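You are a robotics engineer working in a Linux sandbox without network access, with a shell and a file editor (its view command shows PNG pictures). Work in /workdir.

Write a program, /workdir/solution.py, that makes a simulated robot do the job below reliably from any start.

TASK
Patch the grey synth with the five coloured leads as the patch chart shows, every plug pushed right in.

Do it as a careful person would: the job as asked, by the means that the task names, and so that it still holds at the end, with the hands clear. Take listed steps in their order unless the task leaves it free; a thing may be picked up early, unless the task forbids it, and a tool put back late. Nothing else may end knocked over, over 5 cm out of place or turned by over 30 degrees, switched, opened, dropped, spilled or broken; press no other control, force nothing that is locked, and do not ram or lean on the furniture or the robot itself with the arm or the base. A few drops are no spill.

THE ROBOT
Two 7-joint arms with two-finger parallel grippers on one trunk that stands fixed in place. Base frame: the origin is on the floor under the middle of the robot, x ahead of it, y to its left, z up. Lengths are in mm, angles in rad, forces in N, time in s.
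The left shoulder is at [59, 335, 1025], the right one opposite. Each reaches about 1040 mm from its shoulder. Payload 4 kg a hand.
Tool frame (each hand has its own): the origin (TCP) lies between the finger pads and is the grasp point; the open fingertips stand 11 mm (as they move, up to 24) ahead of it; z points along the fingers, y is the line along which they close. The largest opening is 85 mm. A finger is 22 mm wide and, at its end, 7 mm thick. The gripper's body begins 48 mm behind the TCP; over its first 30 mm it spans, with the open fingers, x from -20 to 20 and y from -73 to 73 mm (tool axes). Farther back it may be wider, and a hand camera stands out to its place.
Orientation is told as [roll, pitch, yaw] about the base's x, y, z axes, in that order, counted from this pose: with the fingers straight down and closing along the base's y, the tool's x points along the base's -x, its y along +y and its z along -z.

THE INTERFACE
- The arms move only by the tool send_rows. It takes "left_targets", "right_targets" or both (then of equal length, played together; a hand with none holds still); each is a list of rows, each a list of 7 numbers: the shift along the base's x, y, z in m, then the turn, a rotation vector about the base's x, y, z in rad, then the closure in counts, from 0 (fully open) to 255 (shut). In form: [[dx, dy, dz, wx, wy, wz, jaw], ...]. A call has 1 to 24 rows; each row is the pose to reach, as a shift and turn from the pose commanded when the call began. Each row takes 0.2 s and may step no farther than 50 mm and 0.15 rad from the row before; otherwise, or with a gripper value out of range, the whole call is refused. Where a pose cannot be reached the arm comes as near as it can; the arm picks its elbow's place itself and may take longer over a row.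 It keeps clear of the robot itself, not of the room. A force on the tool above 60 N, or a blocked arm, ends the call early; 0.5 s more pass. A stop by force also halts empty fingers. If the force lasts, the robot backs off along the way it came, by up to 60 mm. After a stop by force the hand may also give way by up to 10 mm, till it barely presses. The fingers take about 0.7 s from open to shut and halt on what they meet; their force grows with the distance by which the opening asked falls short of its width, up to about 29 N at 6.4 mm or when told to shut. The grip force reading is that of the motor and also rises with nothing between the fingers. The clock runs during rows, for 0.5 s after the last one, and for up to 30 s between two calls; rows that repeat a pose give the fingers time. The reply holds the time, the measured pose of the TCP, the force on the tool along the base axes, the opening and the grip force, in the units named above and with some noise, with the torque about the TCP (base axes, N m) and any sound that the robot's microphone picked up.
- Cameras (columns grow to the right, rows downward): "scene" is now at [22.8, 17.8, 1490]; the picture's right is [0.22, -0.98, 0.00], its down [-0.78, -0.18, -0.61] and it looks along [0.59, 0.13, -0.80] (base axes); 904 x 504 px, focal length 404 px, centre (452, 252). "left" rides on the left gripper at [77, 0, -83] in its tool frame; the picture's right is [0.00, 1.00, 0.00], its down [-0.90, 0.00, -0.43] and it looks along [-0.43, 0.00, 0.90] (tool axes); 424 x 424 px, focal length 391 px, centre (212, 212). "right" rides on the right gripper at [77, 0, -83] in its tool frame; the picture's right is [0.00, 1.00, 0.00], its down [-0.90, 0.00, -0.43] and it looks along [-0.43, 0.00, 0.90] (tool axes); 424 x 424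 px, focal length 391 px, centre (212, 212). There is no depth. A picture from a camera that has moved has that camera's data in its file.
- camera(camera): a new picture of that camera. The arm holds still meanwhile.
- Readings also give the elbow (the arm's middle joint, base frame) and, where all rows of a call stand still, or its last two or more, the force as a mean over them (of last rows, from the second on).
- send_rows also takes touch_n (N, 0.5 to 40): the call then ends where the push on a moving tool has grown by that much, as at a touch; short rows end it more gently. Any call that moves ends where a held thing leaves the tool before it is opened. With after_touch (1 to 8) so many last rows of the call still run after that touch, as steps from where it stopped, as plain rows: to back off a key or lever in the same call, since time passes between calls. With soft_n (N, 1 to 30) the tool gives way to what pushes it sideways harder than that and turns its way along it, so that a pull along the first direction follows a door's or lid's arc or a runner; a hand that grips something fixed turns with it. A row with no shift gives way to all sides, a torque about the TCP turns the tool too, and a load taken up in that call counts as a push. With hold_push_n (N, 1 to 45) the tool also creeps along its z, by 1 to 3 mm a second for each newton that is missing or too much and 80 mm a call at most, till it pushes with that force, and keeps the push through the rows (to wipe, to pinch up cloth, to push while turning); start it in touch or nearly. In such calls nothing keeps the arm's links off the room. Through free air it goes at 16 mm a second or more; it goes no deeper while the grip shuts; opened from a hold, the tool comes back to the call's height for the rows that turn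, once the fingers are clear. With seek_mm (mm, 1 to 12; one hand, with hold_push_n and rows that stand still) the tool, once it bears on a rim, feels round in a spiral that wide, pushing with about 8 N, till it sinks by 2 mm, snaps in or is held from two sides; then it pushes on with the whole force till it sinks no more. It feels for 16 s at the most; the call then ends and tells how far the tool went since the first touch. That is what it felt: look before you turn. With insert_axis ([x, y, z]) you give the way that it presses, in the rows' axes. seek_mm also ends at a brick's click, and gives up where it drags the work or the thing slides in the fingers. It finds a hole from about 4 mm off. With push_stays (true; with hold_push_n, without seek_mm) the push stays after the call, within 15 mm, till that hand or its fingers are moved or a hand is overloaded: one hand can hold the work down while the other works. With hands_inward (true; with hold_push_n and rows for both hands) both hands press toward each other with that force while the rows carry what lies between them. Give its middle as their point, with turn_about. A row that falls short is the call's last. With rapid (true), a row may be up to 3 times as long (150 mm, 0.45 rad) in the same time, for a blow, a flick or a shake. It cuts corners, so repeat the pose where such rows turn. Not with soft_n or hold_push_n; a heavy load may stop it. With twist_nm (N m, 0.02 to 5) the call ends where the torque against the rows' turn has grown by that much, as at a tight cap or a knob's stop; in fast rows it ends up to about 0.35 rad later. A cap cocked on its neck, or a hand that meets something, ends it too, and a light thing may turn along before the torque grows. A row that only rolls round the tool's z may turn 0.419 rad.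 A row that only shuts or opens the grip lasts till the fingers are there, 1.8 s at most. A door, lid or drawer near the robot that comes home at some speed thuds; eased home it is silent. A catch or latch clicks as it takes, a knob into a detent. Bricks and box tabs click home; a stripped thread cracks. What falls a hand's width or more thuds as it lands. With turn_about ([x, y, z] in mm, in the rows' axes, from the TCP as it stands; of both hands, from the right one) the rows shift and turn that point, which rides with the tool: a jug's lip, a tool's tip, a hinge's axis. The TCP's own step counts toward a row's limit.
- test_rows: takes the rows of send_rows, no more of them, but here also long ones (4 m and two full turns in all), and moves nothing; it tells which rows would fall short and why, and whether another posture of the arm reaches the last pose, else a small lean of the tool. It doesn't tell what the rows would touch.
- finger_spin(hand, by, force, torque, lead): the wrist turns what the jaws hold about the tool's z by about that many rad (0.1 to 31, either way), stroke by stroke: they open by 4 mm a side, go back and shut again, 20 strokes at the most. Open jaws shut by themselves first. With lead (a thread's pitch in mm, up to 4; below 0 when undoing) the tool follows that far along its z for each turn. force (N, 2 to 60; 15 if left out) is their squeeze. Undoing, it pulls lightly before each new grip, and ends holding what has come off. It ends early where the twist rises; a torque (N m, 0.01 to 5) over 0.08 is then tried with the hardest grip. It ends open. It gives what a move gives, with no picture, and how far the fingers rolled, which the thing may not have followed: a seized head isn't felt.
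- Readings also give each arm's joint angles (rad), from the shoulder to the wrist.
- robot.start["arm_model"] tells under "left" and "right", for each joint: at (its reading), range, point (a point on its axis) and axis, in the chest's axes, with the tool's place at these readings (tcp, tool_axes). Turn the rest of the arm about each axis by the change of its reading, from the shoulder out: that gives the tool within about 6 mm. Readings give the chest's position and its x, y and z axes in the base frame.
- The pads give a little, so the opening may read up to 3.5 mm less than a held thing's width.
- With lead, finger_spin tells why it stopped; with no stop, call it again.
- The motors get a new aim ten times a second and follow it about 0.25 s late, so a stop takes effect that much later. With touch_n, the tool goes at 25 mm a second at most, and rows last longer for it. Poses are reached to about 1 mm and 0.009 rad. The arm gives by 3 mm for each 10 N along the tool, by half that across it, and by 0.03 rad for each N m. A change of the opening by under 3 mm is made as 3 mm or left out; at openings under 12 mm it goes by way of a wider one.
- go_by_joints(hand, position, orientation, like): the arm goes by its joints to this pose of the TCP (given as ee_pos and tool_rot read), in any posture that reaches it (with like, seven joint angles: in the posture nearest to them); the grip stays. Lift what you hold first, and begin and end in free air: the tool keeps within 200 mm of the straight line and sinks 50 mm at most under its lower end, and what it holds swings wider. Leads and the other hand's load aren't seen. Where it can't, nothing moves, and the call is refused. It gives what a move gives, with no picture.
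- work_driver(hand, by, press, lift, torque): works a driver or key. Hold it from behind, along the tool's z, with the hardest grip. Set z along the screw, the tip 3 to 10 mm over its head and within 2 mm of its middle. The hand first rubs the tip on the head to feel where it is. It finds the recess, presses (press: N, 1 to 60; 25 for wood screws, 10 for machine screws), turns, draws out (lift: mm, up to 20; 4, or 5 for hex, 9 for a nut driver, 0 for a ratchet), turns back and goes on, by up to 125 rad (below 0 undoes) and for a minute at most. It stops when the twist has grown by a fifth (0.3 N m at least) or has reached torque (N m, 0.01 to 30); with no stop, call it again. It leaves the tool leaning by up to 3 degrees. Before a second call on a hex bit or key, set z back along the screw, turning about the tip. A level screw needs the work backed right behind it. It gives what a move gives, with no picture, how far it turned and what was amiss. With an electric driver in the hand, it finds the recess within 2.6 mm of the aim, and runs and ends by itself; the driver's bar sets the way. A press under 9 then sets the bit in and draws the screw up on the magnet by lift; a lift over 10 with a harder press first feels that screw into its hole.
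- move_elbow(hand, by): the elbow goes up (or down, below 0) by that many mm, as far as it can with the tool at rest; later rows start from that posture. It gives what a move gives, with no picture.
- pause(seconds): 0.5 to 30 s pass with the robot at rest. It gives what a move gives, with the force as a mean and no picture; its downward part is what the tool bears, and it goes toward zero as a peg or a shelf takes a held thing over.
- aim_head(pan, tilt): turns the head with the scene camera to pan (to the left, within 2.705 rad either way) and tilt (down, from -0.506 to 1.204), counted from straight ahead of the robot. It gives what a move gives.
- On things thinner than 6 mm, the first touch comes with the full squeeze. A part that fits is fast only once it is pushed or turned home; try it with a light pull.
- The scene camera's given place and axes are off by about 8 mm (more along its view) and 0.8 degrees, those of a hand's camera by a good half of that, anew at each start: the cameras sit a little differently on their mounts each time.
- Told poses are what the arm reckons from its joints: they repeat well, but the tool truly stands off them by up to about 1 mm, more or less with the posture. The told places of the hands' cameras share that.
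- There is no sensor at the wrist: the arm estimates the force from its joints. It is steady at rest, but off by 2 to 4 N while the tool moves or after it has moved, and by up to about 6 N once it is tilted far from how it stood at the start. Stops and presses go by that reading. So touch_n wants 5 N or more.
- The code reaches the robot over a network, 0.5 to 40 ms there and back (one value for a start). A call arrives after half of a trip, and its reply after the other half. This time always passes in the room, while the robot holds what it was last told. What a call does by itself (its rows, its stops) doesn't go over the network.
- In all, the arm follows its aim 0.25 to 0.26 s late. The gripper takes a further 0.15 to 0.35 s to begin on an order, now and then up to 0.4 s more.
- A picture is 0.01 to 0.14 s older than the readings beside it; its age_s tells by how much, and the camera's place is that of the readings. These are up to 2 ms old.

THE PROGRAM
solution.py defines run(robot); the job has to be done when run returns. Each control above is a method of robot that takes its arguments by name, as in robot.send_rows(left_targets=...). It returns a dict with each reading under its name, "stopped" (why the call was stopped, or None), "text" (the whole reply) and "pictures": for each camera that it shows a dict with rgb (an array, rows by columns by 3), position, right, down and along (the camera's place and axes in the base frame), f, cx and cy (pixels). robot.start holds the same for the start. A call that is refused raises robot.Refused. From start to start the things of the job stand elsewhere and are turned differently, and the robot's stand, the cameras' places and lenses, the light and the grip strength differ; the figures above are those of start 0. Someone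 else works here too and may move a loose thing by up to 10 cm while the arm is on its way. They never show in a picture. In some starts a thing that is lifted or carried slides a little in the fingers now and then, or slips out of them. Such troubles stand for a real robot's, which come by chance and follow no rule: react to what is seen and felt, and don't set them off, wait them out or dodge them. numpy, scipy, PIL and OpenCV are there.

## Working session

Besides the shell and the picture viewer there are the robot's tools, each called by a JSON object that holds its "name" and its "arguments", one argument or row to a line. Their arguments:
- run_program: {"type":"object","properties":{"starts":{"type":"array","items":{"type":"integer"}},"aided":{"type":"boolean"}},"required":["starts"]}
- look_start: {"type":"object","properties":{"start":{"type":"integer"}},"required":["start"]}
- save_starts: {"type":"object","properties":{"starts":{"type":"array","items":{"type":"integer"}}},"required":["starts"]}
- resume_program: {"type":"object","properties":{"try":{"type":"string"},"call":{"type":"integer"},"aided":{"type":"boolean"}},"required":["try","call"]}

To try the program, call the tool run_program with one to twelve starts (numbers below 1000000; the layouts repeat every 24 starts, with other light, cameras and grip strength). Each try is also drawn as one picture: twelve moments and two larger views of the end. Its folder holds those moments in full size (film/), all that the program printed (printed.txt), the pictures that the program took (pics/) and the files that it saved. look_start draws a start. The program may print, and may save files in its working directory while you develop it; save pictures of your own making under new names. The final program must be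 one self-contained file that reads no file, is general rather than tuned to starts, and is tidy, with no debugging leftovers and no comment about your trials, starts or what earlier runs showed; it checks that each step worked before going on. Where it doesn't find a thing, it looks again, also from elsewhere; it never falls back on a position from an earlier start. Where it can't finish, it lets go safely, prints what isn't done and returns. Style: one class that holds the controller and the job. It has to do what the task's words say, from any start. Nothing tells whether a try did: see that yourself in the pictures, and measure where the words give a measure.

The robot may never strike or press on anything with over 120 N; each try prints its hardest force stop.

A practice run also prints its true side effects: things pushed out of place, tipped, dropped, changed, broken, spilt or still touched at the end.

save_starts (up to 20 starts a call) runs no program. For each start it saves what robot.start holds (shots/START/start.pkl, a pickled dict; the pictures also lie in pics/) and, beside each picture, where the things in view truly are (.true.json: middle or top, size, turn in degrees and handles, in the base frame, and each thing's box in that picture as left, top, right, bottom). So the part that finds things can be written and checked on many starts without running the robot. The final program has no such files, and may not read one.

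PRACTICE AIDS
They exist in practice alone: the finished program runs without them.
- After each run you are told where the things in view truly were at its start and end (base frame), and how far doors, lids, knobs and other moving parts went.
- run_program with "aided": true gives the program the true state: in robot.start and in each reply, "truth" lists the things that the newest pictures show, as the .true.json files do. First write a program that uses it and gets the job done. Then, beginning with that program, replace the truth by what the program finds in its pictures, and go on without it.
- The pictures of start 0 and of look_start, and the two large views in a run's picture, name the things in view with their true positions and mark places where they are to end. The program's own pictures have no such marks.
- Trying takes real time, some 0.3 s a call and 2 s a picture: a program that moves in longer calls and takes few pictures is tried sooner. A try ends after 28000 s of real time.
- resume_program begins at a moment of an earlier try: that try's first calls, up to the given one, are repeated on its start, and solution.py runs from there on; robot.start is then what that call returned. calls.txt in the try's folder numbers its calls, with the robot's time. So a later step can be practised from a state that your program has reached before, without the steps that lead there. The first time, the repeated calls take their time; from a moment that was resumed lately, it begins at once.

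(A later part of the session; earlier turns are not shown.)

```bash
cd /workdir && cat src/f_act.py src/z_dbg.py; cat mk.sh rec.py
```

```text
    # ------------------------------------------------------------------ handling a plug

    def look_closely(self, pose):
        """Maps the table afresh from straight above a pose (x, y, yaw)."""
        yaw = nearest_turn(pose[2], -0.4)
        self.draw_map(self.look_from(np.r_[pose[:2], TABLE + 220], yaw, 0.35), fresh=0.3)

    def grip(self, grasp, jaw):
        """Comes down on a grasp pose and shuts the fingers. Gives their opening; None if something is in the way."""
        self.set_jaw(jaw)
        over = grasp + np.r_[20 * UP, 0, 0, 0]
        if not self.travel(np.r_[over[:2], self.pose()[2], over[3:]], over, step=20, rest=2):
            return None
        self.settle(over)
        before = self.force()
        arrived = self.travel(grasp, step=6, rest=2)
        self.note('down', self.pose() - grasp, self.force() - before)
        if not arrived or (self.force() - before)[2] > 6 or self.pose()[2] > grasp[2] + 1.8:
            return None
        self.set_jaw(SHUT)
        return self.set_jaw(SHUT)

    def let_go(self):
        """Opens the fingers a little and leaves the way they point, till the hand is high over everything."""
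        if self.jaw == SHUT:
            self.set_jaw(FOR_PLUG)
            self.set_jaw(FOR_PLUG)
        for _ in range(3):
            here = self.pose()
            away = here + np.r_[-self.tool()[1][:, 2] * np.clip(TABLE + 135 - here[2], 0, 110), 0, 0, 0]
            if self.travel(away, np.r_[away[:2], max(here[2], TABLE + 190), here[3], 0, here[5]], step=25):
                return

    def carry(self, *stops, point=TCP):
        """Like travel, but slowly and minding the force, lest a cord that has caught pull at the synth."""
        stops, stalls = list(stops), 0
        while stops and stalls < 4:
            before = self.force()
            if self.travel(stops[0], point=point, step=15, rest=2 * (len(stops) == 1), touch_n=SNAG_FORCE):
                stops.pop(0)
            elif not self.state['stopped'] and np.linalg.norm((self.pose(point) - stops[0])[:3]) < 8:
                stops.pop(0)
            else:
                self.note('   stalled', self.force() - before)
                stalls += 1 if np.linalg.norm(self.force() - before) < 0.8 * SNAG_FORCE else 4
        return not stops

    def drag(self, plug):
        """Draws a plug by its cord to where the fingers have room for it."""
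        path = self.plan_drag(plug)
        if path is None:
            return False
        self.look_closely(path[0])
        path = self.plan_drag(self.found_again(plug) or plug)
        width = None if path is None else self.grip(self.pinch_pose(path[0]), FOR_CORD)
        self.note('pinch', width)
        if width is not None:
            poses = np.array([self.pinch_pose(pose) for pose in path[[0, 2, -1]]])
            poses[:, 2] += 14
            poses[:, 3] = np.unwrap(poses[:, 3])
            if self.carry(*poses):
                self.travel(poses[-1] - np.r_[11 * UP, 0, 0, 0], step=6)
        self.let_go()
        return width is not None

    def found_again(self, plug):
        near = [other for other in self.loose_plugs(plug.colour) if np.linalg.norm((other.pose - plug.pose)[:2]) < 12]
        return near[0] if near else None

    def held_ends(self, colour, tip):
        """A picture of the plug in the hand, and where its barrel ends in that."""
        view = self.look()
        place, axes = view.tool
        axes = axes @ hand_axes(0, 0, TILT).T
        return view, self.barrel_ends(view, colour, place + view.tool[1] @ tip - PIN_TIP * axes[:, 0], axes)

    def transfer(self, plug, jack):
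        """Takes a plug from the table to a jack and pushes it home; if that fails, puts it back."""
        grasp = self.grasp_pose(plug.pose)
        width = self.grip(grasp, FOR_PLUG)
        self.note('shut', width)
        if width is None or abs(width - 2 * PLUG_RADIUS) > 2:
            return False
        place, axes = self.tool()
        tip = axes.T @ (np.r_[plug.pose[:2], TABLE + PLUG_RADIUS] + PIN_TIP * ahead(grasp[3]) - place) * [1, 0, 1]
        _, ends = self.held_ends(plug.colour, tip)
        start = self.pose(tip)
        u, d, _ = self.local(start[:3])
        way = [np.r_[start[:2], TABLE + CARRY_HEIGHT, start[3:]],
               np.r_[self.at([JACKS[jack, 0], 50, CARRY_HEIGHT + 10]), self.panel[2], 0, TILT + 0.35]]
        if d < 30:
            way.insert(1, np.r_[self.at([u, 50, CARRY_HEIGHT]), start[3:]])
        if self.carry(*way, point=tip):
            view, ends_now = self.held_ends(plug.colour, tip)
            before = self.panel
            self.synth_in_place = self.follow_panel(view)
            self.note('front', ends, ends_now - ends, 'width', self.state['left_grip_width'], 'panel', (self.panel - before) * [1, 1, 100])
            if self.synth_in_place and np.abs(ends_now - ends).max() < 1.5 and self.insert(tip, jack):
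                return True
        self.put_back(start, way[:-1], tip)
        return False

    def put_back(self, start, way, tip):
        here = self.pose(tip)
        if self.state['left_grip_width'] < PLUG_RADIUS:
            return
        over = way[::-1] if np.linalg.norm(here[:2] - start[:2]) > 15 else []
        rise = [np.r_[here[:2], TABLE + CARRY_HEIGHT, here[3:]]] if over else []
        self.travel(*rise, *over, start + np.r_[20 * UP, 0, 0, 0], point=tip, step=15)
        self.carry(start + np.r_[4 * UP, 0, 0, 0], point=tip)

    def insert(self, tip, jack):
        """Feels for the jack with the pin and pushes till the plug snaps in; else ends clear of the panel."""
        yaw, roll = self.panel[2], self.lean_for(jack, self.filled)
        axes = hand_axes(yaw, roll, 0) * [1, 1, -1]
        forward, _, up = axes.T
        hole = self.at(JACKS[jack])

        def pose_at(*offset):
            return np.r_[hole + axes @ offset, yaw, roll, TILT]

        def depth():
            return (self.pose(tip)[:3] - hole) @ forward
        over = pose_at(-18, 0, max(25, 85 - JACKS[jack, 2]))
        if self.carry(over, pose_at(-12, 0, 0.7), point=tip):
            for right, high in ((0, 0), (0, 2.2), (0, -2.2), (2, 0), (-2, 0), (0, 4.4), (2, 2.5), (-2, 2.5)):
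                self.travel(pose_at(-4, right, high + 0.7), point=tip, step=3, rest=2)
                self.settle(pose_at(-4, right, high + 0.7), tip)
                before = self.force()
                self.note(' standoff', (self.pose(tip)[:3] - hole) @ axes, 'roll', roll)
                self.nudge(11 * forward)
                self.note(' probe', right, high, (self.pose(tip)[:3] - hole) @ axes, self.force() - before)
                if depth() > 3.3:
                    pushed = 7
                    for more in (11, 2.5, 2.5, 2.5, 2.5, 2.5):
                        self.nudge(more * (forward + 0.08 * up))
                        pushed += more
                        self.note(' push', pushed, (self.pose(tip)[:3] - hole) @ axes, self.force() - before)
                        if 'snap' in self.state['text'] and depth() > 11:
                            self.nudge((depth() + 1 - pushed) * (forward + 0.08 * up), step=4)
                            return True
                        if (before - self.force()) @ forward > 17:
                            break
                    self.nudge(-(pushed + 12) * forward, step=4)
                    break
                self.nudge(-11 * forward, step=4)
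            self.travel(pose_at(-14, 0, 0), point=tip, step=4)
        self.travel(over, point=tip, step=12)
        return False

    # ------------------------------------------------------------------ the job

    def place_next(self):
        """Deals with the plug that is next by the plan. Tells whether there was one."""
        step = self.plan()
        if step is None:
            return False
        plug, jack = step
        self.note('==', plug.colour, jack, self.uv(plug.pose), 'room', self.room_at(plug.pose, plug.colour))
        blocked = self.collides(self.grasp_pose(plug.pose))
        if not blocked:
            self.look_closely(plug.pose)
            seen = self.found_again(plug)
            if seen is None:
                self.note('not found again')
                self.setbacks.append((plug.colour, plug.pose[:2]))
                return True
            plug = seen
            self.note('close', self.uv(plug.pose), round(plug.score, 2), 'room', self.room_at(plug.pose, plug.colour))
            blocked = self.room_at(plug.pose, plug.colour) < ROOM
        if blocked:
            worked = self.drag(plug)
        else:
            worked = self.transfer(plug, jack)
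            self.let_go()
            if worked:
                self.filled[jack] = plug.colour
        if not worked:
            self.setbacks.append((plug.colour, plug.pose[:2]))
        return True

    def run(self):
        self.clear_the_stage()
        self.patch = self.find_patch(self.find_panel())
        self.note('panel', self.panel, self.mount, len(self.sightings), 'wall', self.wall, 'edge', self.edge, self.patch)
        self.synth_in_place = True
        for _ in range(18):
            if not self.survey() or not self.synth_in_place:
                self.note('SYNTH MOVED')
                self.find_panel()
                self.synth_in_place = True
            elif not self.place_next():
                break


def run(robot):
    Patcher(robot).run()


import pickle as _pk, time as _tm, traceback as _tb
np.set_printoptions(precision=2, suppress=True, linewidth=220, legacy='1.25')
class _Robot:
    def __init__(s, r): s.r = r; s.start = r.start; s.Refused = r.Refused; s.n = 0; s.log = open('log.txt', 'w'); s.rec = []; s.truth = {}; s.state = None; s.t0 = _tm.time()
    def __getattr__(s, k):
        f = getattr(s.r, k)
        def g(**kw):
            r = f(**kw); s.n += 1
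            extra = [l for l in r['text'].split('\n') if any(w in l for w in ('heard', 'leant', 'short', 'block', 'left the', 'slid', 'could not'))]
            if extra or r.get('stopped'): print('   [%d]' % s.n, r.get('stopped') or '', extra, file=s.log, flush=True)
            if 'left_ee_pos' in r: s.state = {a: b for a, b in r.items() if a not in ('pictures', 'truth')}
            if k == 'camera':
                s.truth = r.get('truth') or []
                s.rec.append(dict(n=s.n, cam=kw['camera'], pic={a: b for a, b in r['pictures'][kw['camera']].items() if a != 'rgb'}, truth=s.truth, state=s.state))
            return r
        return g
class _Dbg(Patcher):
    def note(s, *a): print('[%d]' % s.robot.n, *a, file=s.robot.log, flush=True)
    def uv(s, p): return (*s.local([*p[:2], 0])[:2].round().astype(int).tolist(), round(np.degrees(nearest_turn(p[2] - s.panel[2], 0))))
    def plan(s):
        s.note('loose', ' '.join(c[0].upper() + str(s.uv(p.pose)) for c in COLOURS for p in s.loose_plugs(c)))
        col = {'red': (255, 0, 0), 'green': (0, 255, 0), 'blue': (60, 60, 255), 'yellow': (255, 255, 0), 'white': (255, 255, 255), 'foreign': (90, 0, 90)}
        V = sum(s.map.layers[k][..., None] * np.array(col[k]) for k in col) + (s.map.slant < 9)[..., None] * 40
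        cv2.imwrite('map%03d.png' % s.robot.n, np.clip(V, 0, 255).astype(np.uint8).transpose(1, 0, 2)[::-1, ::-1, ::-1])
        return Patcher.plan(s)
    def look(s, camera='left'):
        v = Patcher.look(s, camera); s.robot.rec[-1].update(panel=s.panel, mount=s.mount, filled=dict(s.filled), jaw=s.jaw, wall=s.wall, edge=s.edge)
        if s.jaw == SHUT:
            p, R = s.tool()
            for t in s.robot.truth:
                if t['name'].endswith('plug') and np.linalg.norm(t['centre'] - p) < 35: s.note('   true in hand', R.T @ (t['centre'] - p), t['yaw'], t['tilt'])
        return v
    def travel(s, *a, **k):
        ok = Patcher.travel(s, *a, **k)
        if not ok and (s.state['stopped'] or k.get('rest', 1)): s.note('   NOT ARRIVED', np.array(a[-1]), s.pose(k.get('point', TCP)), np.array(s.state['left_joint angles']), s.state['left_elbow'])
        s.elbow = max(getattr(s, 'elbow', 0), s.state['left_elbow'][1]) if s.panel is not None else 0
        return ok
def run(robot):
    r = _Robot(robot); p = _Dbg(r)
    try: p.run()
    except Exception: _tb.print_exc(file=r.log); print('EXC')
    p.note('end', p.state['time_s'], 'real', _tm.time() - r.t0, 'elbow', p.elbow, len(p.filled))
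    _pk.dump(r.rec, open('rec.pkl', 'wb'))
cd /workdir; if [ "$1" = final ]; then cat src/[a-y]_*.py > solution.py; else cat src/*.py > solution.py; fi; python3 -m pyflakes solution.py 2>/dev/null; python3 -c "import solution"
import pickle,glob,cv2,numpy as np,sys,os
from types import SimpleNamespace
def load(run):
    d=glob.glob(f'/workdir/runs/{run}*')[0] if not os.path.isdir(f'/workdir/runs/{run}') else f'/workdir/runs/{run}'
    R=pickle.load(open(d+'/rec.pkl','rb')); F=[f for f in sorted(glob.glob(d+'/pics/*.png'),key=lambda f:int(os.path.basename(f).split('_')[0])) if not os.path.basename(f).startswith('000_')]
    for r,f in zip(R,F[-len(R):]): r['file']=f
    return {r['n']:r for r in R}
def patcher(r):
    import solution
    pic=dict(r['pic'],rgb=cv2.imread(r['file'])[...,::-1])
    p=solution.Patcher(SimpleNamespace(start=r['state'],camera=lambda camera:{'pictures':{camera:pic}}))
    p.panel,p.mount,p.filled=r['panel'],r['mount'],dict(r['filled'])
    p.wall,p.edge=r.get('wall') or 480,r.get('edge') or 395
    return p,p.look(r['cam'])
if __name__=='__main__':
    R=load(sys.argv[1])
    if len(sys.argv)==2: print(list(R)); sys.exit()
    cols,sc=int(sys.argv[2]),float(sys.argv[3]); ims=[]
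    for n in map(int,sys.argv[4:]):
        n=max(k for k in R if k<=n); im=cv2.resize(cv2.imread(R[n]['file']),None,fx=sc,fy=sc,interpolation=cv2.INTER_AREA if sc<1 else cv2.INTER_CUBIC)
        im=np.clip(im*1.25,0,255).astype(np.uint8)
        cv2.putText(im,str(n),(4,14),0,0.5,(0,255,255),1); ims.append(im)
    H=max(i.shape[0] for i in ims); W=max(i.shape[1] for i in ims); m=np.zeros(((len(ims)+cols-1)//cols*H,cols*W,3),np.uint8)
    for k,i in enumerate(ims): m[k//cols*H:k//cols*H+i.shape[0],k%cols*W:k%cols*W+i.shape[1]]=i
    cv2.imwrite('/workdir/v/a.png',m)
```

```bash
cd /workdir && ls runs/010_start0 && grep -v -E "standoff|push|down|true in" runs/010_start0/log.txt | cut -c1-220
```

```text
calls.txt
film
film.png
log.txt
map024.png
map055.png
map066.png
map077.png
map088.png
map099.png
map108.png
map119.png
map125.png
map137.png
map143.png
map154.png
map160.png
map190.png
map219.png
map248.png
map277.png
map299.png
pics
printed.txt
rec.pkl
solution.py
[18] panel [676.63  72.37   0.05] [ 1.47  2.91 -0.05  0.    0.01 -0.  ] 43 wall 479.3660892199319 edge 388.6259673509269 {'red': (0, 9), 'yellow': (4, 7), 'green': (5, 10), 'blue': (3, 11), 'white': (6, 13)}
[24] loose R(-213, 18, 24) R(-252, 35, 24) Y(16, 116, -3) Y(57, 118, -3) G(-293, -29, -11) G(-334, -38, -11) B(168, 97, -32) B(132, 75, -32) W(-39, 71, -19) W(-79, 57, -18)
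[24] plan cost 3.05
[24] == yellow 7 (16, 116, -3) room 35.5
[26] close (17, 116, -3) 1.0 room 34.5
[33] shut 12.0
[37] front [ 13.4 -19. ] [0.2 0.4] width 12.0 panel [-0.33 -0.13 -0.01]
[43]  probe 0 0 [ 4.62 -0.88 -0.4 ] [-3.1  0.2  0.8]
   [45]  ['heard: snap']
[55] loose R(-252, 35, 24) R(-213, 18, 24) Y(50, 108, -66) G(-293, -30, -11) G(-334, -38, -11) B(132, 74, -32) B(168, 96, -31) W(-39, 70, -19) W(-79, 57, -18)
[55] plan cost 2.64
[55] == green 10 (-293, -30, -11) room 37.129826145343365
   [56] stopped in row 13 (left hand): the arm was blocked (upper arm on something outside); the commanded pose is now the measured one ['the left upper arm leant on something, up to 42 N', 'stopped in row 13 (left hand)
[56]    NOT ARRIVED [693.   366.   950.    -0.15   0.     0.35] [681.77 307.39 967.53  -0.14   0.     0.37] [-0.35  0.69 -0.55  1.71  0.64  0.52 -0.4 ] [308.0, 428.0, 1351.1]
[57] close (-293, -28, -11) 0.99 room 37.19927058628207
   [59] stopped in row 4 (left hand): the arm was blocked (upper arm on something outside); the commanded pose is now the measured one ['the left upper arm leant on something, up to 71 N', 'stopped in row 4 (left hand): 
[59]    NOT ARRIVED [683.63 367.15 776.35  -0.15   0.     0.26] [663.8  327.1  880.2   -0.16   0.02   0.35] [-0.34  0.71 -0.54  1.58  0.54  0.64 -0.25] [313.0, 427.2, 1345.9]
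[59] shut None
[66] loose R(-251, 35, 24) R(-213, 18, 24) Y(50, 108, -66) G(-334, -38, -11) G(-292, -30, -11) B(132, 74, -32) B(167, 96, -31) W(-79, 57, -18) W(-39, 70, -18)
[66] plan cost 3.35
[66] == green 10 (-292, -30, -11) room 37.118561554447076
   [67] stopped in row 13 (left hand): the arm was blocked (upper arm on something outside); the commanded pose is now the measured one ['the left upper arm leant on something, up to 38 N', 'stopped in row 13 (left hand)
[67]    NOT ARRIVED [692.75 365.75 950.    -0.15   0.     0.35] [681.2  301.31 969.91  -0.14   0.     0.37] [-0.35  0.69 -0.57  1.71  0.67  0.53 -0.44] [307.8, 428.0, 1351.0]
[68] close (-293, -28, -11) 0.99 room 37.09260516710215
   [70] stopped in row 3 (left hand): the arm was blocked (upper arm on something outside); the commanded pose is now the measured one ['the left upper arm leant on something, up to 75 N', 'stopped in row 3 (left hand): 
[70]    NOT ARRIVED [683.63 367.15 776.35  -0.15   0.     0.26] [659.7  315.8  880.2   -0.16   0.01   0.36] [-0.35  0.7  -0.56  1.6   0.58  0.61 -0.3 ] [311.9, 426.9, 1348.0]
[70] shut None
[77] loose R(-252, 35, 24) R(-213, 18, 24) Y(50, 108, -66) G(-292, -30, -12) G(-334, -38, -11) B(132, 74, -32) B(168, 96, -32) W(-39, 70, -19) W(-79, 56, -18)
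[77] plan cost 4.06
[77] == green 10 (-292, -30, -12) room 37.01857410519102
   [78] stopped in row 13 (left hand): the arm was blocked (upper arm on something outside); the commanded pose is now the measured one ['the left upper arm leant on something, up to 41 N', 'stopped in row 13 (left hand)
[78]    NOT ARRIVED [692.75 365.75 950.    -0.16   0.     0.35] [680.71 296.28 971.22  -0.14   0.01   0.37] [-0.35  0.69 -0.59  1.71  0.7   0.55 -0.47] [308.1, 427.0, 1350.1]
[79] close (-293, -28, -11) 0.99 room 37.14315932274086
   [81] stopped in row 3 (left hand): the arm was blocked (upper arm on something outside); the commanded pose is now the measured one ['the left upper arm leant on something, up to 71 N', 'stopped in row 3 (left hand): 
[81]    NOT ARRIVED [683.63 367.4  776.35  -0.15   0.     0.26] [660.3  315.7  882.3   -0.17   0.03   0.35] [-0.35  0.71 -0.58  1.59  0.61  0.64 -0.31] [312.1, 428.1, 1347.0]
[81] shut None
   [82]  ['the left upper arm leant on something, up to 7 N']
   [83]  ['the left upper arm leant on something, up to 7 N']
[88] loose R(-252, 35, 24) R(-213, 18, 24) Y(50, 108, -66) G(-293, -30, -11) G(-334, -38, -11) B(132, 74, -31) B(167, 96, -31) W(-39, 70, -19) W(-79, 56, -18)
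[88] plan cost 4.79
[88] == green 10 (-293, -30, -11) room 37.204268101825804
   [89] stopped in row 13 (left hand): the arm was blocked (upper arm on something outside); the commanded pose is now the measured one ['the left upper arm leant on something, up to 47 N', 'stopped in row 13 (left hand)
[89]    NOT ARRIVED [692.5  366.   950.    -0.15   0.     0.35] [678.01 295.42 970.13  -0.14   0.01   0.38] [-0.35  0.69 -0.59  1.72  0.72  0.54 -0.49] [308.0, 427.0, 1351.0]
[90] close (-293, -29, -11) 0.99 room 36.914835937749814
   [92] stopped in row 4 (left hand): the arm was blocked (upper arm on something outside); the commanded pose is now the measured one ['the left upper arm leant on something, up to 64 N', 'stopped in row 4 (left hand): 
[92]    NOT ARRIVED [683.88 367.4  776.35  -0.15   0.     0.26] [657.   312.2  880.4   -0.17   0.02   0.37] [-0.35  0.7  -0.58  1.62  0.63  0.61 -0.35] [310.1, 428.0, 1349.1]
[92] shut None
[99] loose R(-252, 35, 24) R(-213, 18, 24) Y(50, 108, -66) G(-292, -29, -11) G(-334, -38, -11) B(132, 75, -31) B(168, 96, -31) W(-79, 56, -19) W(-39, 70, -18)
[99] plan cost 4.96
[99] == green 10 (-334, -38, -11) room 35.06212268754265
[99] drag plan 0.29 pinch (-342, 3, -8) to (-344, 48, -6) plug to (-340, 6, -6)
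   [100] stopped in row 13 (left hand): the arm was blocked (upper arm on something outside); the commanded pose is now the measured one ['the left upper arm leant on something, up to 48 N', 'stopped in row 13 (left hand
[100]    NOT ARRIVED [657.44 413.51 950.    -0.1    0.     0.35] [646.06 312.07 979.22  -0.09   0.01   0.38] [-0.39  0.62 -0.59  1.83  0.72  0.49 -0.55] [280.0, 428.1, 1369.7]
[101] pinch None
[108] loose R(-251, 35, 24) R(-213, 18, 24) Y(50, 108, -66) G(-334, -38, -11) G(-292, -29, -11) B(132, 74, -32) B(167, 96, -31) W(-39, 70, -19) W(-79, 56, -18)
[108] plan cost 5.49
[108] == green 10 (-292, -29, -11) room 36.999832517678485
   [109] stopped in row 13 (left hand): the arm was blocked (upper arm on something outside); the commanded pose is now the measured one ['the left upper arm leant on something, up to 39 N', 'stopped in row 13 (left hand
[109]    NOT ARRIVED [692.25 365.75 950.    -0.15   0.     0.35] [674.54 277.67 976.38  -0.13   0.     0.38] [-0.35  0.69 -0.65  1.72  0.79  0.56 -0.59] [308.2, 428.0, 1350.1]
[110] close (-293, -29, -11) 0.98 room 36.8642817821111
   [112] stopped in row 3 (left hand): the arm was blocked (upper arm on something outside); the commanded pose is now the measured one ['the left upper arm leant on something, up to 70 N', 'stopped in row 3 (left hand):
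[112]    NOT ARRIVED [683.88 367.15 776.35  -0.15   0.     0.26] [652.1  294.4  885.8   -0.17   0.02   0.37] [-0.35  0.7  -0.64  1.63  0.69  0.64 -0.43] [309.9, 427.9, 1349.2]
[112] shut None
   [114]  ['the left upper arm leant on something, up to 7 N']
[119] loose R(-252, 35, 24) R(-213, 18, 24) Y(50, 108, -66) G(-292, -30, -11) G(-334, -38, -11) B(132, 74, -32) B(167, 96, -31) W(-39, 70, -19) W(-79, 56, -18)
[119] plan cost 5.67
[119] == green 10 (-334, -38, -11) room 34.95545726836272
[125] loose R(-252, 35, 24) R(-213, 18, 24) Y(50, 108, -66) G(-292, -30, -11) G(-334, -38, -11) B(132, 74, -31) B(168, 96, -32) W(-39, 70, -18) W(-79, 56, -18)
[125] plan cost 6.2
[125] == green 10 (-292, -30, -11) room 37.118561554447076
   [126] stopped in row 6 (left hand): the arm was blocked (upper arm on something outside); the commanded pose is now the measured one ['the left upper arm leant on something, up to 72 N', 'stopped in row 6 (left hand):
[126]    NOT ARRIVED [692.75 365.75 950.    -0.15   0.     0.35] [ 656.3   322.62 1013.75   -0.11    0.02    0.43] [-0.43  0.57 -0.6   1.79  0.65  0.5  -0.43] [262.1, 429.1, 1379.9]
[127] close (-293, -29, -12) 0.98 room 37.518024132000676
   [129] stopped in row 3 (left hand): the arm was blocked (upper arm on something outside); the commanded pose is now the measured one ['the left upper arm leant on something, up to 63 N', 'stopped in row 3 (left hand):
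[129]    NOT ARRIVED [684.39 367.22 776.35  -0.16   0.     0.26] [640.7  333.   924.2   -0.14   0.03   0.41] [-0.41  0.58 -0.59  1.69  0.56  0.59 -0.3 ] [267.0, 427.8, 1378.0]
[129] shut None
   [130]  ['the left upper arm leant on something, up to 22 N']
[130]    NOT ARRIVED [640.7  333.   924.2   -0.14   0.     0.41] [641.5  329.5  926.5   -0.14   0.     0.42] [-0.45  0.59 -0.63  1.68  0.53  0.6  -0.26] [266.1, 435.9, 1376.0]
   [131]  ['the left upper arm leant on something, up to 23 N']
   [132]  ['the left upper arm leant on something, up to 31 N']
[132]    NOT ARRIVED [ 577.64  257.89 1100.      0.      0.      0.52] [ 577.2   262.73 1097.63    0.     -0.01    0.52] [-0.26  0.25 -0.54  1.96  0.52  0.51 -0.64] [158.2, 362.0, 1432.9]
[137] loose R(-252, 35, 24) R(-213, 18, 24) Y(50, 108, -66) G(-293, -29, -11) G(-334, -38, -11) B(132, 74, -32) B(167, 96, -31) W(-39, 70, -19) W(-79, 56, -18)
[137] plan cost 6.37
[137] == green 10 (-334, -38, -11) room 34.95545726836272
[143] loose R(-252, 35, 24) R(-213, 18, 24) Y(50, 108, -66) G(-292, -30, -11) G(-334, -38, -11) B(132, 74, -31) B(167, 96, -31) W(-39, 70, -18) W(-79, 56, -18)
[143] plan cost 6.89
[143] == green 10 (-292, -30, -11) room 37.22315838712579
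   [144] stopped in row 7 (left hand): the arm was blocked (upper arm on something outside); the commanded pose is now the measured one ['the left upper arm leant on something, up to 67 N', 'stopped in row 7 (left hand):
[144]    NOT ARRIVED [692.75 365.75 950.    -0.15   0.     0.35] [671.51 337.58 992.4   -0.13   0.02   0.4 ] [-0.38  0.61 -0.48  1.74  0.49  0.48 -0.23] [280.1, 424.0, 1370.8]
[145] close (-293, -28, -12) 0.99 room 37.56764313108932
   [147] stopped in row 4 (left hand): the arm was blocked; the commanded pose is now the measured one ['the left upper arm leant on something, up to 49 N', 'stopped in row 4 (left hand): the arm was blocked; the command
[147]    NOT ARRIVED [683.64 367.22 776.35  -0.16   0.     0.26] [668.   352.8  896.1   -0.16   0.02   0.33] [-0.35  0.69 -0.47  1.51  0.4   0.7  -0.08] [307.0, 427.0, 1351.0]
[147] shut None
[154] loose R(-252, 35, 24) R(-213, 18, 24) Y(50, 108, -66) G(-292, -30, -12) G(-334, -38, -11) B(132, 74, -32) B(168, 96, -31) W(-39, 70, -19) W(-79, 56, -18)
[154] plan cost 7.08
[154] == green 10 (-334, -38, -11) room 35.06212268754263
[160] loose R(-252, 35, 24) R(-213, 18, 24) Y(50, 108, -66) G(-292, -30, -11) G(-334, -38, -11) B(132, 74, -32) B(168, 96, -31) W(-39, 70, -19) W(-79, 56, -18)
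[160] plan cost 7.6
[160] == green 10 (-292, -30, -11) room 37.118561554447076
   [161] stopped in row 8 (left hand): the arm was blocked (upper arm on something outside); the commanded pose is now the measured one ['the left upper arm leant on something, up to 69 N', 'stopped in row 8 (left hand):
[161]    NOT ARRIVED [692.75 365.75 950.    -0.15   0.     0.35] [693.16 349.24 970.32  -0.17   0.02   0.38] [-0.34  0.68 -0.39  1.66  0.36  0.49 -0.04] [304.0, 423.1, 1355.0]
[162] close (-293, -28, -12) 0.99 room 23.731330063586
[167] shut 12.0
[173] front [ 12.9 -19. ] [0.6 0.7] width 12.0 panel [ 0.26 -0.02 -0.02]
[179]  probe 0 0 [ 4.62 -0.6  -0.37] [-3.8  0.5  1. ]
   [180]  ['heard: snap']
[190] loose R(-213, 18, 24) R(-250, 37, 31) Y(49, 107, -66) G(-209, 105, 76) B(168, 96, -32) B(132, 75, -32) W(-39, 70, -17) W(-79, 57, -18)
[190] plan cost 2.07
[190] == yellow 4 (49, 107, -66) room 41.04356214248739
[192] close (48, 107, -65) 1.0 room 41.159426787718346
[198] shut 12.0
[202] front [ 13.4 -18.9] [-0.3 -0.1] width 12.0 panel [0.01 0.26 0.02]
[208]  probe 0 0 [ 5.03 -0.39 -0.37] [-3.1  0.6  0.5]
   [209]  ['heard: snap']
[219] loose R(-213, 18, 24) R(-249, 37, 30) G(-208, 105, 76) B(132, 75, -32) B(168, 97, -31) W(-39, 70, -19) W(-79, 56, -18)
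[219] plan cost 2.11
[219] == blue 11 (132, 75, -32) room 34.59832904609348
[221] close (132, 75, -31) 0.99 room 34.77538174537242
[226] shut 12.0
[230] front [ 13.3 -19.1] [0.  0.4] width 12.0 panel [ 0.17 -0.11  0.  ]
[236]  probe 0 0 [ 6.99 -0.08 -0.62] [-1.6  0.9 -0.8]
   [238]  ['heard: snap']
[248] loose R(-213, 18, 24) R(-250, 37, 30) G(-209, 105, 76) B(168, 94, -55) W(-39, 71, -19) W(-79, 57, -19)
[248] plan cost 1.76
[248] == white 13 (-39, 71, -19) room 31.69351357159113
[250] close (-39, 71, -18) 0.99 room 35.26068580490563
[256] shut 12.0
[260] front [ 11.5 -19.3] [ 0.2 -0.2] width 12.0 panel [ 0.16 -0.    0.01]
[266]  probe 0 0 [ 4.83 -0.39 -0.74] [-4.2  1.2 -0.1]
   [267]  ['heard: snap']
[277] loose R(-211, 21, 33) R(-250, 37, 30) G(-153, 113, 72) B(168, 94, -56) W(-69, 35, 38)
[277] plan cost 2.57
[277] == red 0 (-211, 21, 33) room 35.58103773648647
[277] drag plan 0.22 pinch (-182, 65, 33) to (-142, 84, 50) plug to (-182, 51, 50)
[279] drag plan 0.21 pinch (-182, 64, 33) to (-141, 84, 51) plug to (-181, 51, 51)
[286] pinch 2.7
[299] loose R(-180, 46, 48) R(-236, 50, 37) G(-143, 130, 72) B(167, 94, -56) W(-68, 36, 40)
[299] plan cost 2.11
[299] == red 0 (-236, 50, 37) room 40.66884875118005
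[301] close (-235, 50, 37) 1.0 room 40.51045684359269
[308] shut 12.0
[313] front [ 13.1 -19.2] [-0.6 -0.3] width 12.0 panel [-0.57  0.46  0.02]
[319]  probe 0 0 [ 5.27 -0.05 -0.04] [-4.1  1.1 -0.4]
   [320]  ['heard: snap']
[324] end 510.9 real 467.5374958515167 elbow 436.1 6
```

```bash
cd /workdir && for s in 1 8; do echo "#### $s"; grep -v -E "standoff|push|down|true in|heard: snap" runs/010_start$s/log.txt | cut -c1-170; done
```

```text
#### 1
[18] panel [678.7  101.    -0.16] [ 2.33  1.11 -6.57  0.   -0.    0.  ] 40 wall 486.00088491283793 edge 390.6996508151494 {'red': (0, 9), 'yellow': (4, 7), 'green': (5, 1
[24] loose R(-101, 102, 0) R(-143, 102, 0) Y(64, 91, 12) Y(105, 82, 13) G(-256, 24, 13) G(-297, 34, 14) B(243, 68, 5) B(201, 72, 5) W(-16, 78, -20) W(23, 93, -20)
[24] plan cost 1.96
[24] == white 13 (23, 93, -20) room 27.32550466947081
[26] close (23, 93, -20) 0.97 room 27.278341009681746
[33] shut 12.0
[37] front [ 13.9 -18.8] [-1.4 -0.1] width 12.0 panel [ 0.08  0.42 -0.01]
[43]  probe 0 0 [ 4.07  1.04 -0.47] [-4.8  2.   0.6]
[54] loose R(-101, 102, 0) R(-143, 103, 0) Y(65, 91, 12) Y(105, 82, 13) G(-255, 24, 14) G(-296, 35, 14) B(243, 68, 5) B(202, 72, 5) W(-5, 71, 45)
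[54] plan cost 1.84
[54] == white 6 (-5, 71, 45) room 53.547130052345715
[56] close (-5, 72, 45) 0.94 room 53.659728526120844
[63] shut 12.0
[67] front [ 11.8 -19.8] [-0.1  0.3] width 12.0 panel [-0.19 -0.07 -0.  ]
[73]  probe 0 0 [ 4.78  1.31 -0.57] [-3.1 -0.9 -0.6]
[84] loose R(-143, 102, 0) R(-101, 102, 0) Y(65, 91, 12) Y(105, 82, 13) G(-256, 24, 14) G(-296, 35, 14) B(201, 71, 5) B(243, 68, 5)
[84] plan cost 1.27
[84] == red 9 (-101, 102, 0) room 37.07398491882615
[86] close (-101, 102, 0) 1.0 room 37.034293706117495
[93] shut 12.0
[97] front [ 13.2 -19.2] [ 0.1 -0.3] width 12.0 panel [-0.25  0.2   0.01]
[103]  probe 0 0 [ 4.89  1.01 -0.37] [-4.5  0.1  1.3]
[114] loose R(-139, 94, 52) Y(65, 91, 12) Y(105, 81, 13) G(-255, 24, 14) G(-296, 34, 14) B(243, 67, 5) B(201, 71, 5)
[114] plan cost 1.12
[114] == yellow 7 (65, 91, 12) room 31.43906417115316
[116] close (65, 90, 13) 1.0 room 31.347026478937163
[121] shut 12.0
[125] front [ 12.6 -20.1] [0.8 1.9] width 12.0 panel [ 0.35 -0.43  0.  ]
[136] loose R(-140, 94, 52) Y(63, 91, 9) Y(85, 87, 14) G(-255, 24, 14) G(-296, 35, 14) B(243, 68, 5) B(201, 72, 5)
[136] plan cost 2.75
[136] == red 0 (-140, 94, 52) room 84.05978227932071
[138] close (-140, 94, 53) 0.99 room 83.19551843380349
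[145] shut 12.0
[149] front [ 13.2 -19.6] [-0.2  0. ] width 12.0 panel [-0.18  0.36 -0.01]
[155]  probe 0 0 [ 5.23  1.43 -0.18] [-4.3 -1.1  0.6]
   [165]  ['left hand out of reach, approached as far as the arm can: row 5 (row 5: joint 7 at its end (1 is at the shoulder); short by 11.0 mm and 0.017 rad)']
[165]    NOT ARRIVED [ 559.1   -71.55 1100.      0.      0.      0.52] [ 558.29  -61.57 1098.86   -0.01    0.      0.52] [ 1.48  1.4   2.14  1.48  1.66 -1.63 -3.06] [113.
[166] loose Y(63, 91, 8) Y(85, 87, 14) G(-256, 24, 14) G(-297, 34, 14) B(243, 68, 5) B(201, 71, 5)
[166] plan cost 3.03
[166] == blue 11 (201, 71, 5) room 35.05734545319816
[168] close (201, 71, 5) 0.99 room 34.971329928749896
   [170]  ['left hand out of reach, approached as far as the arm can: row 2 (row 2: joint 7 at its end (1 is at the shoulder); short by 17.0 mm and 0.035 rad)']
[170]    NOT ARRIVED [568.56 -85.21 776.35  -0.07   0.     0.26] [550.9  -83.3  846.8   -0.08  -0.     0.31] [ 1.38  1.44  1.79  1.37  1.63 -1.5  -3.06] [150.9, -78.0, 10
[170] shut None
   [171]  ['left hand out of reach, approached as far as the arm can: row 3 (row 3: joint 7 at its end (1 is at the shoulder); short by 19.0 mm and 0.017 rad)']
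[171]    NOT ARRIVED [545.42 -82.84 920.    -0.08   0.     0.31] [544.1  -84.   881.3    6.2    0.     0.31] [ 1.39  1.4   1.84  1.35  1.66 -1.56 -3.06] [147.9, -75.9, 10
   [172]  ['left hand out of reach, approached as far as the arm can: row 3 (row 3: joint 7 at its end (1 is at the shoulder); short by 20.0 mm and 0.0 rad)']
[172]    NOT ARRIVED [544.1  -84.   920.     6.2    0.     0.31] [543.2  -85.2  899.7    6.19   0.     0.31] [ 1.38  1.39  1.88  1.33  1.66 -1.61 -3.06] [151.9, -74.9, 10
   [174]  ['left hand out of reach, approached as far as the arm can: row 18 (row 18: joint 4 at its end (1 is at the shoulder); short by 5.0 mm and 0.105 rad)']
[174]    NOT ARRIVED [ 559.1   -71.55 1100.      0.      0.      0.52] [ 578.33  -82.32 1051.02    3.87    0.      0.38] [ 0.48  1.26  1.24  0.05  1.53 -1.99 -1.31] [421.
   [176]  ['left hand out of reach, approached as far as the arm can: row 1 (row 1: joint 4 at its end (1 is at the shoulder); short by 4.0 mm and 0.122 rad)']
[176]    NOT ARRIVED [ 560.08  120.8  1100.      0.      0.      0.52] [ 577.33  -81.26 1051.32    3.86    0.      0.38] [ 0.48  1.26  1.24  0.04  1.53 -1.99 -1.3 ] [422.
   [178]  ['left hand out of reach, approached as far as the arm can: row 1 (row 1: joint 4 at its end (1 is at the shoulder); short by 8.0 mm and 0.105 rad)']
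[178]    NOT ARRIVED [ 620.28  303.49 1100.      0.      0.      0.52] [ 575.96  -78.23 1051.12    3.84    0.01    0.38] [ 0.47  1.26  1.24  0.03  1.52 -2.   -1.28] [423.
[179] loose Y(89, 90, 9) B(244, 68, 5) B(202, 71, 5)
[179] plan cost 101.72
[179] end 276.3 real 246.8024070262909 elbow 423.1 4
#### 8
[18] panel [699.84 152.67  -0.23] [ 1.55 -2.16 -5.93 -0.    0.01  0.01] 43 wall 401.6674836730691 edge 387.84450713594765 {'red': (0, 9), 'yellow': (4, 7), 'green': (5, 1
[24] loose R(-113, 145, 16) R(-72, 137, 18) Y(87, 81, 0) Y(64, 97, 30) G(-189, 78, -13) G(-230, 68, -13) B(199, 72, -2) B(164, 49, -6) W(13, 150, 15) W(-1, 155, 8)
[24] plan cost 4.91
[24] == white 13 (13, 150, 15) room 10.291521137005878
[26] close (13, 150, 15) 0.94 room 10.291521137005878
[26] drag plan 0.5 pinch (34, 219, 21) to (81, 284, 29) plug to (46, 221, 29)
[28] drag plan 0.49 pinch (34, 217, 23) to (80, 282, 29) plug to (45, 219, 29)
[35] pinch 2.9
[48] loose R(-113, 145, 15) R(-72, 137, 18) Y(87, 81, 0) Y(64, 97, 30) G(-189, 78, -13) G(-230, 68, -13) B(199, 72, -3) B(164, 50, -7) W(51, 219, 26) W(20, 216, 19)
[48] plan cost 3.59
[48] == red 9 (-72, 137, 18) room 35.94154295378755
[50] close (-72, 136, 18) 1.0 room 36.58425981976669
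[57] shut 12.0
[61] front [ 13.4 -19.1] [0.  0.2] width 12.0 panel [ 0.02 -0.28  0.01]
[67]  probe 0 0 [ 4.81  0.2  -0.14] [-5.3  0.4 -0.7]
[78] loose R(-122, 133, 71) Y(87, 81, 0) Y(64, 97, 30) G(-189, 78, -13) G(-230, 68, -13) B(163, 50, -7) B(199, 72, -3) W(50, 219, 26) W(20, 216, 19)
[78] plan cost 3.67
[78] == blue 11 (163, 50, -7) room 30.54398283740056
[80] close (164, 50, -8) 0.99 room 29.96316757796415
[86] shut 12.0
[91] front [ 14.  -18.5] [0.2 0.2] width 12.0 panel [ 0.31  0.17 -0.01]
[97]  probe 0 0 [ 4.49  0.22 -0.44] [-4.4  2.3 -0.1]
[108] loose R(-122, 133, 70) Y(87, 82, 0) Y(63, 98, 30) G(-189, 78, -14) G(-230, 68, -14) B(192, 67, -48) W(50, 220, 26) W(20, 217, 19)
[108] plan cost 3.4
[108] == green 5 (-189, 78, -14) room 37.63257596476291
[114] loose R(-122, 133, 71) Y(87, 82, 0) Y(63, 97, 30) G(-189, 78, -13) G(-230, 68, -13) B(191, 67, -49) W(50, 220, 27) W(20, 217, 19)
[114] plan cost 3.83
[114] == green 5 (-230, 68, -13) room 34.5479237453826
[120] loose R(-122, 133, 70) Y(87, 82, 0) Y(64, 98, 30) G(-189, 78, -14) G(-230, 68, -13) B(191, 67, -49) W(51, 220, 26) W(20, 217, 19)
[120] plan cost 4.1
[120] == green 5 (-189, 78, -14) room 36.96372188730402
[126] loose R(-122, 133, 70) Y(87, 82, 0) Y(63, 98, 30) G(-189, 78, -14) G(-230, 68, -13) B(191, 67, -49) W(50, 220, 26) W(20, 217, 19)
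[126] plan cost 4.54
[126] == green 5 (-230, 68, -13) room 35.397660617633036
[132] loose R(-122, 133, 71) Y(87, 81, 0) Y(64, 98, 30) G(-189, 78, -13) G(-230, 68, -13) B(191, 67, -49) W(51, 220, 26) W(20, 217, 19)
[132] plan cost 4.84
[132] == green 5 (-189, 78, -13) room 37.09218242099392
[138] loose R(-122, 133, 71) Y(86, 82, 0) Y(63, 98, 30) G(-189, 78, -13) G(-230, 68, -13) B(191, 67, -49) W(50, 219, 26) W(20, 217, 19)
[138] plan cost 5.22
[138] == green 5 (-230, 68, -13) room 34.5479237453826
[144] loose R(-122, 133, 70) Y(87, 82, 0) Y(63, 97, 30) G(-189, 78, -13) G(-230, 68, -14) B(191, 67, -49) W(50, 219, 26) W(20, 217, 19)
[144] plan cost 5.52
[144] == green 5 (-189, 78, -13) room 37.62187022839247
[150] loose R(-122, 133, 71) Y(87, 82, 0) Y(63, 98, 30) G(-189, 78, -14) G(-230, 68, -14) B(191, 67, -49) W(50, 220, 26) W(20, 217, 19)
[150] plan cost 5.93
[150] == green 5 (-230, 68, -14) room 34.61646580203758
[156] loose R(-122, 133, 71) Y(87, 82, 0) Y(64, 98, 30) G(-189, 78, -13) G(-230, 69, -13) B(191, 67, -48) W(51, 220, 26) W(20, 217, 19)
[156] plan cost 6.28
[156] == green 5 (-189, 78, -13) room 37.73260607132862
[162] loose R(-122, 133, 70) Y(86, 82, 0) Y(63, 98, 30) G(-189, 78, -14) G(-230, 68, -13) B(191, 67, -49) W(50, 220, 26) W(20, 217, 19)
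[162] plan cost 6.67
[162] == green 5 (-230, 68, -13) room 35.397660617633036
[168] loose R(-122, 133, 71) Y(87, 82, 0) Y(63, 98, 30) G(-189, 78, -14) G(-230, 68, -14) B(191, 67, -49) W(50, 220, 26) W(20, 217, 19)
[168] plan cost 6.93
[168] == green 5 (-189, 78, -14) room 37.85847119057254
[174] loose R(-122, 133, 71) Y(87, 81, 0) Y(63, 98, 30) G(-189, 78, -14) G(-230, 68, -14) B(191, 67, -48) W(51, 220, 26) W(20, 217, 19)
[174] plan cost 7.42
[174] == green 5 (-230, 68, -14) room 34.41212287462528
[180] loose R(-122, 133, 70) Y(87, 82, 0) Y(63, 98, 30) G(-189, 78, -13) G(-230, 69, -13) B(191, 67, -49) W(50, 220, 26) W(20, 217, 19)
[180] plan cost 7.67
[180] == green 5 (-189, 78, -13) room 37.7539317666906
[186] loose R(-122, 133, 71) Y(87, 82, 0) Y(64, 98, 31) G(-189, 78, -13) G(-230, 68, -13) B(191, 67, -49) W(51, 220, 26) W(20, 217, 19)
[186] plan cost 8.09
[186] == green 5 (-230, 68, -13) room 35.397660617633036
[192] loose R(-122, 133, 70) Y(87, 82, 0) Y(63, 98, 30) G(-189, 78, -13) G(-230, 68, -14) B(191, 67, -49) W(50, 220, 26) W(20, 217, 19)
[192] plan cost 8.37
[192] == green 5 (-189, 78, -13) room 37.62187022839247
[192] end 247.2 real 198.88010478019714 elbow 344.9 2
```

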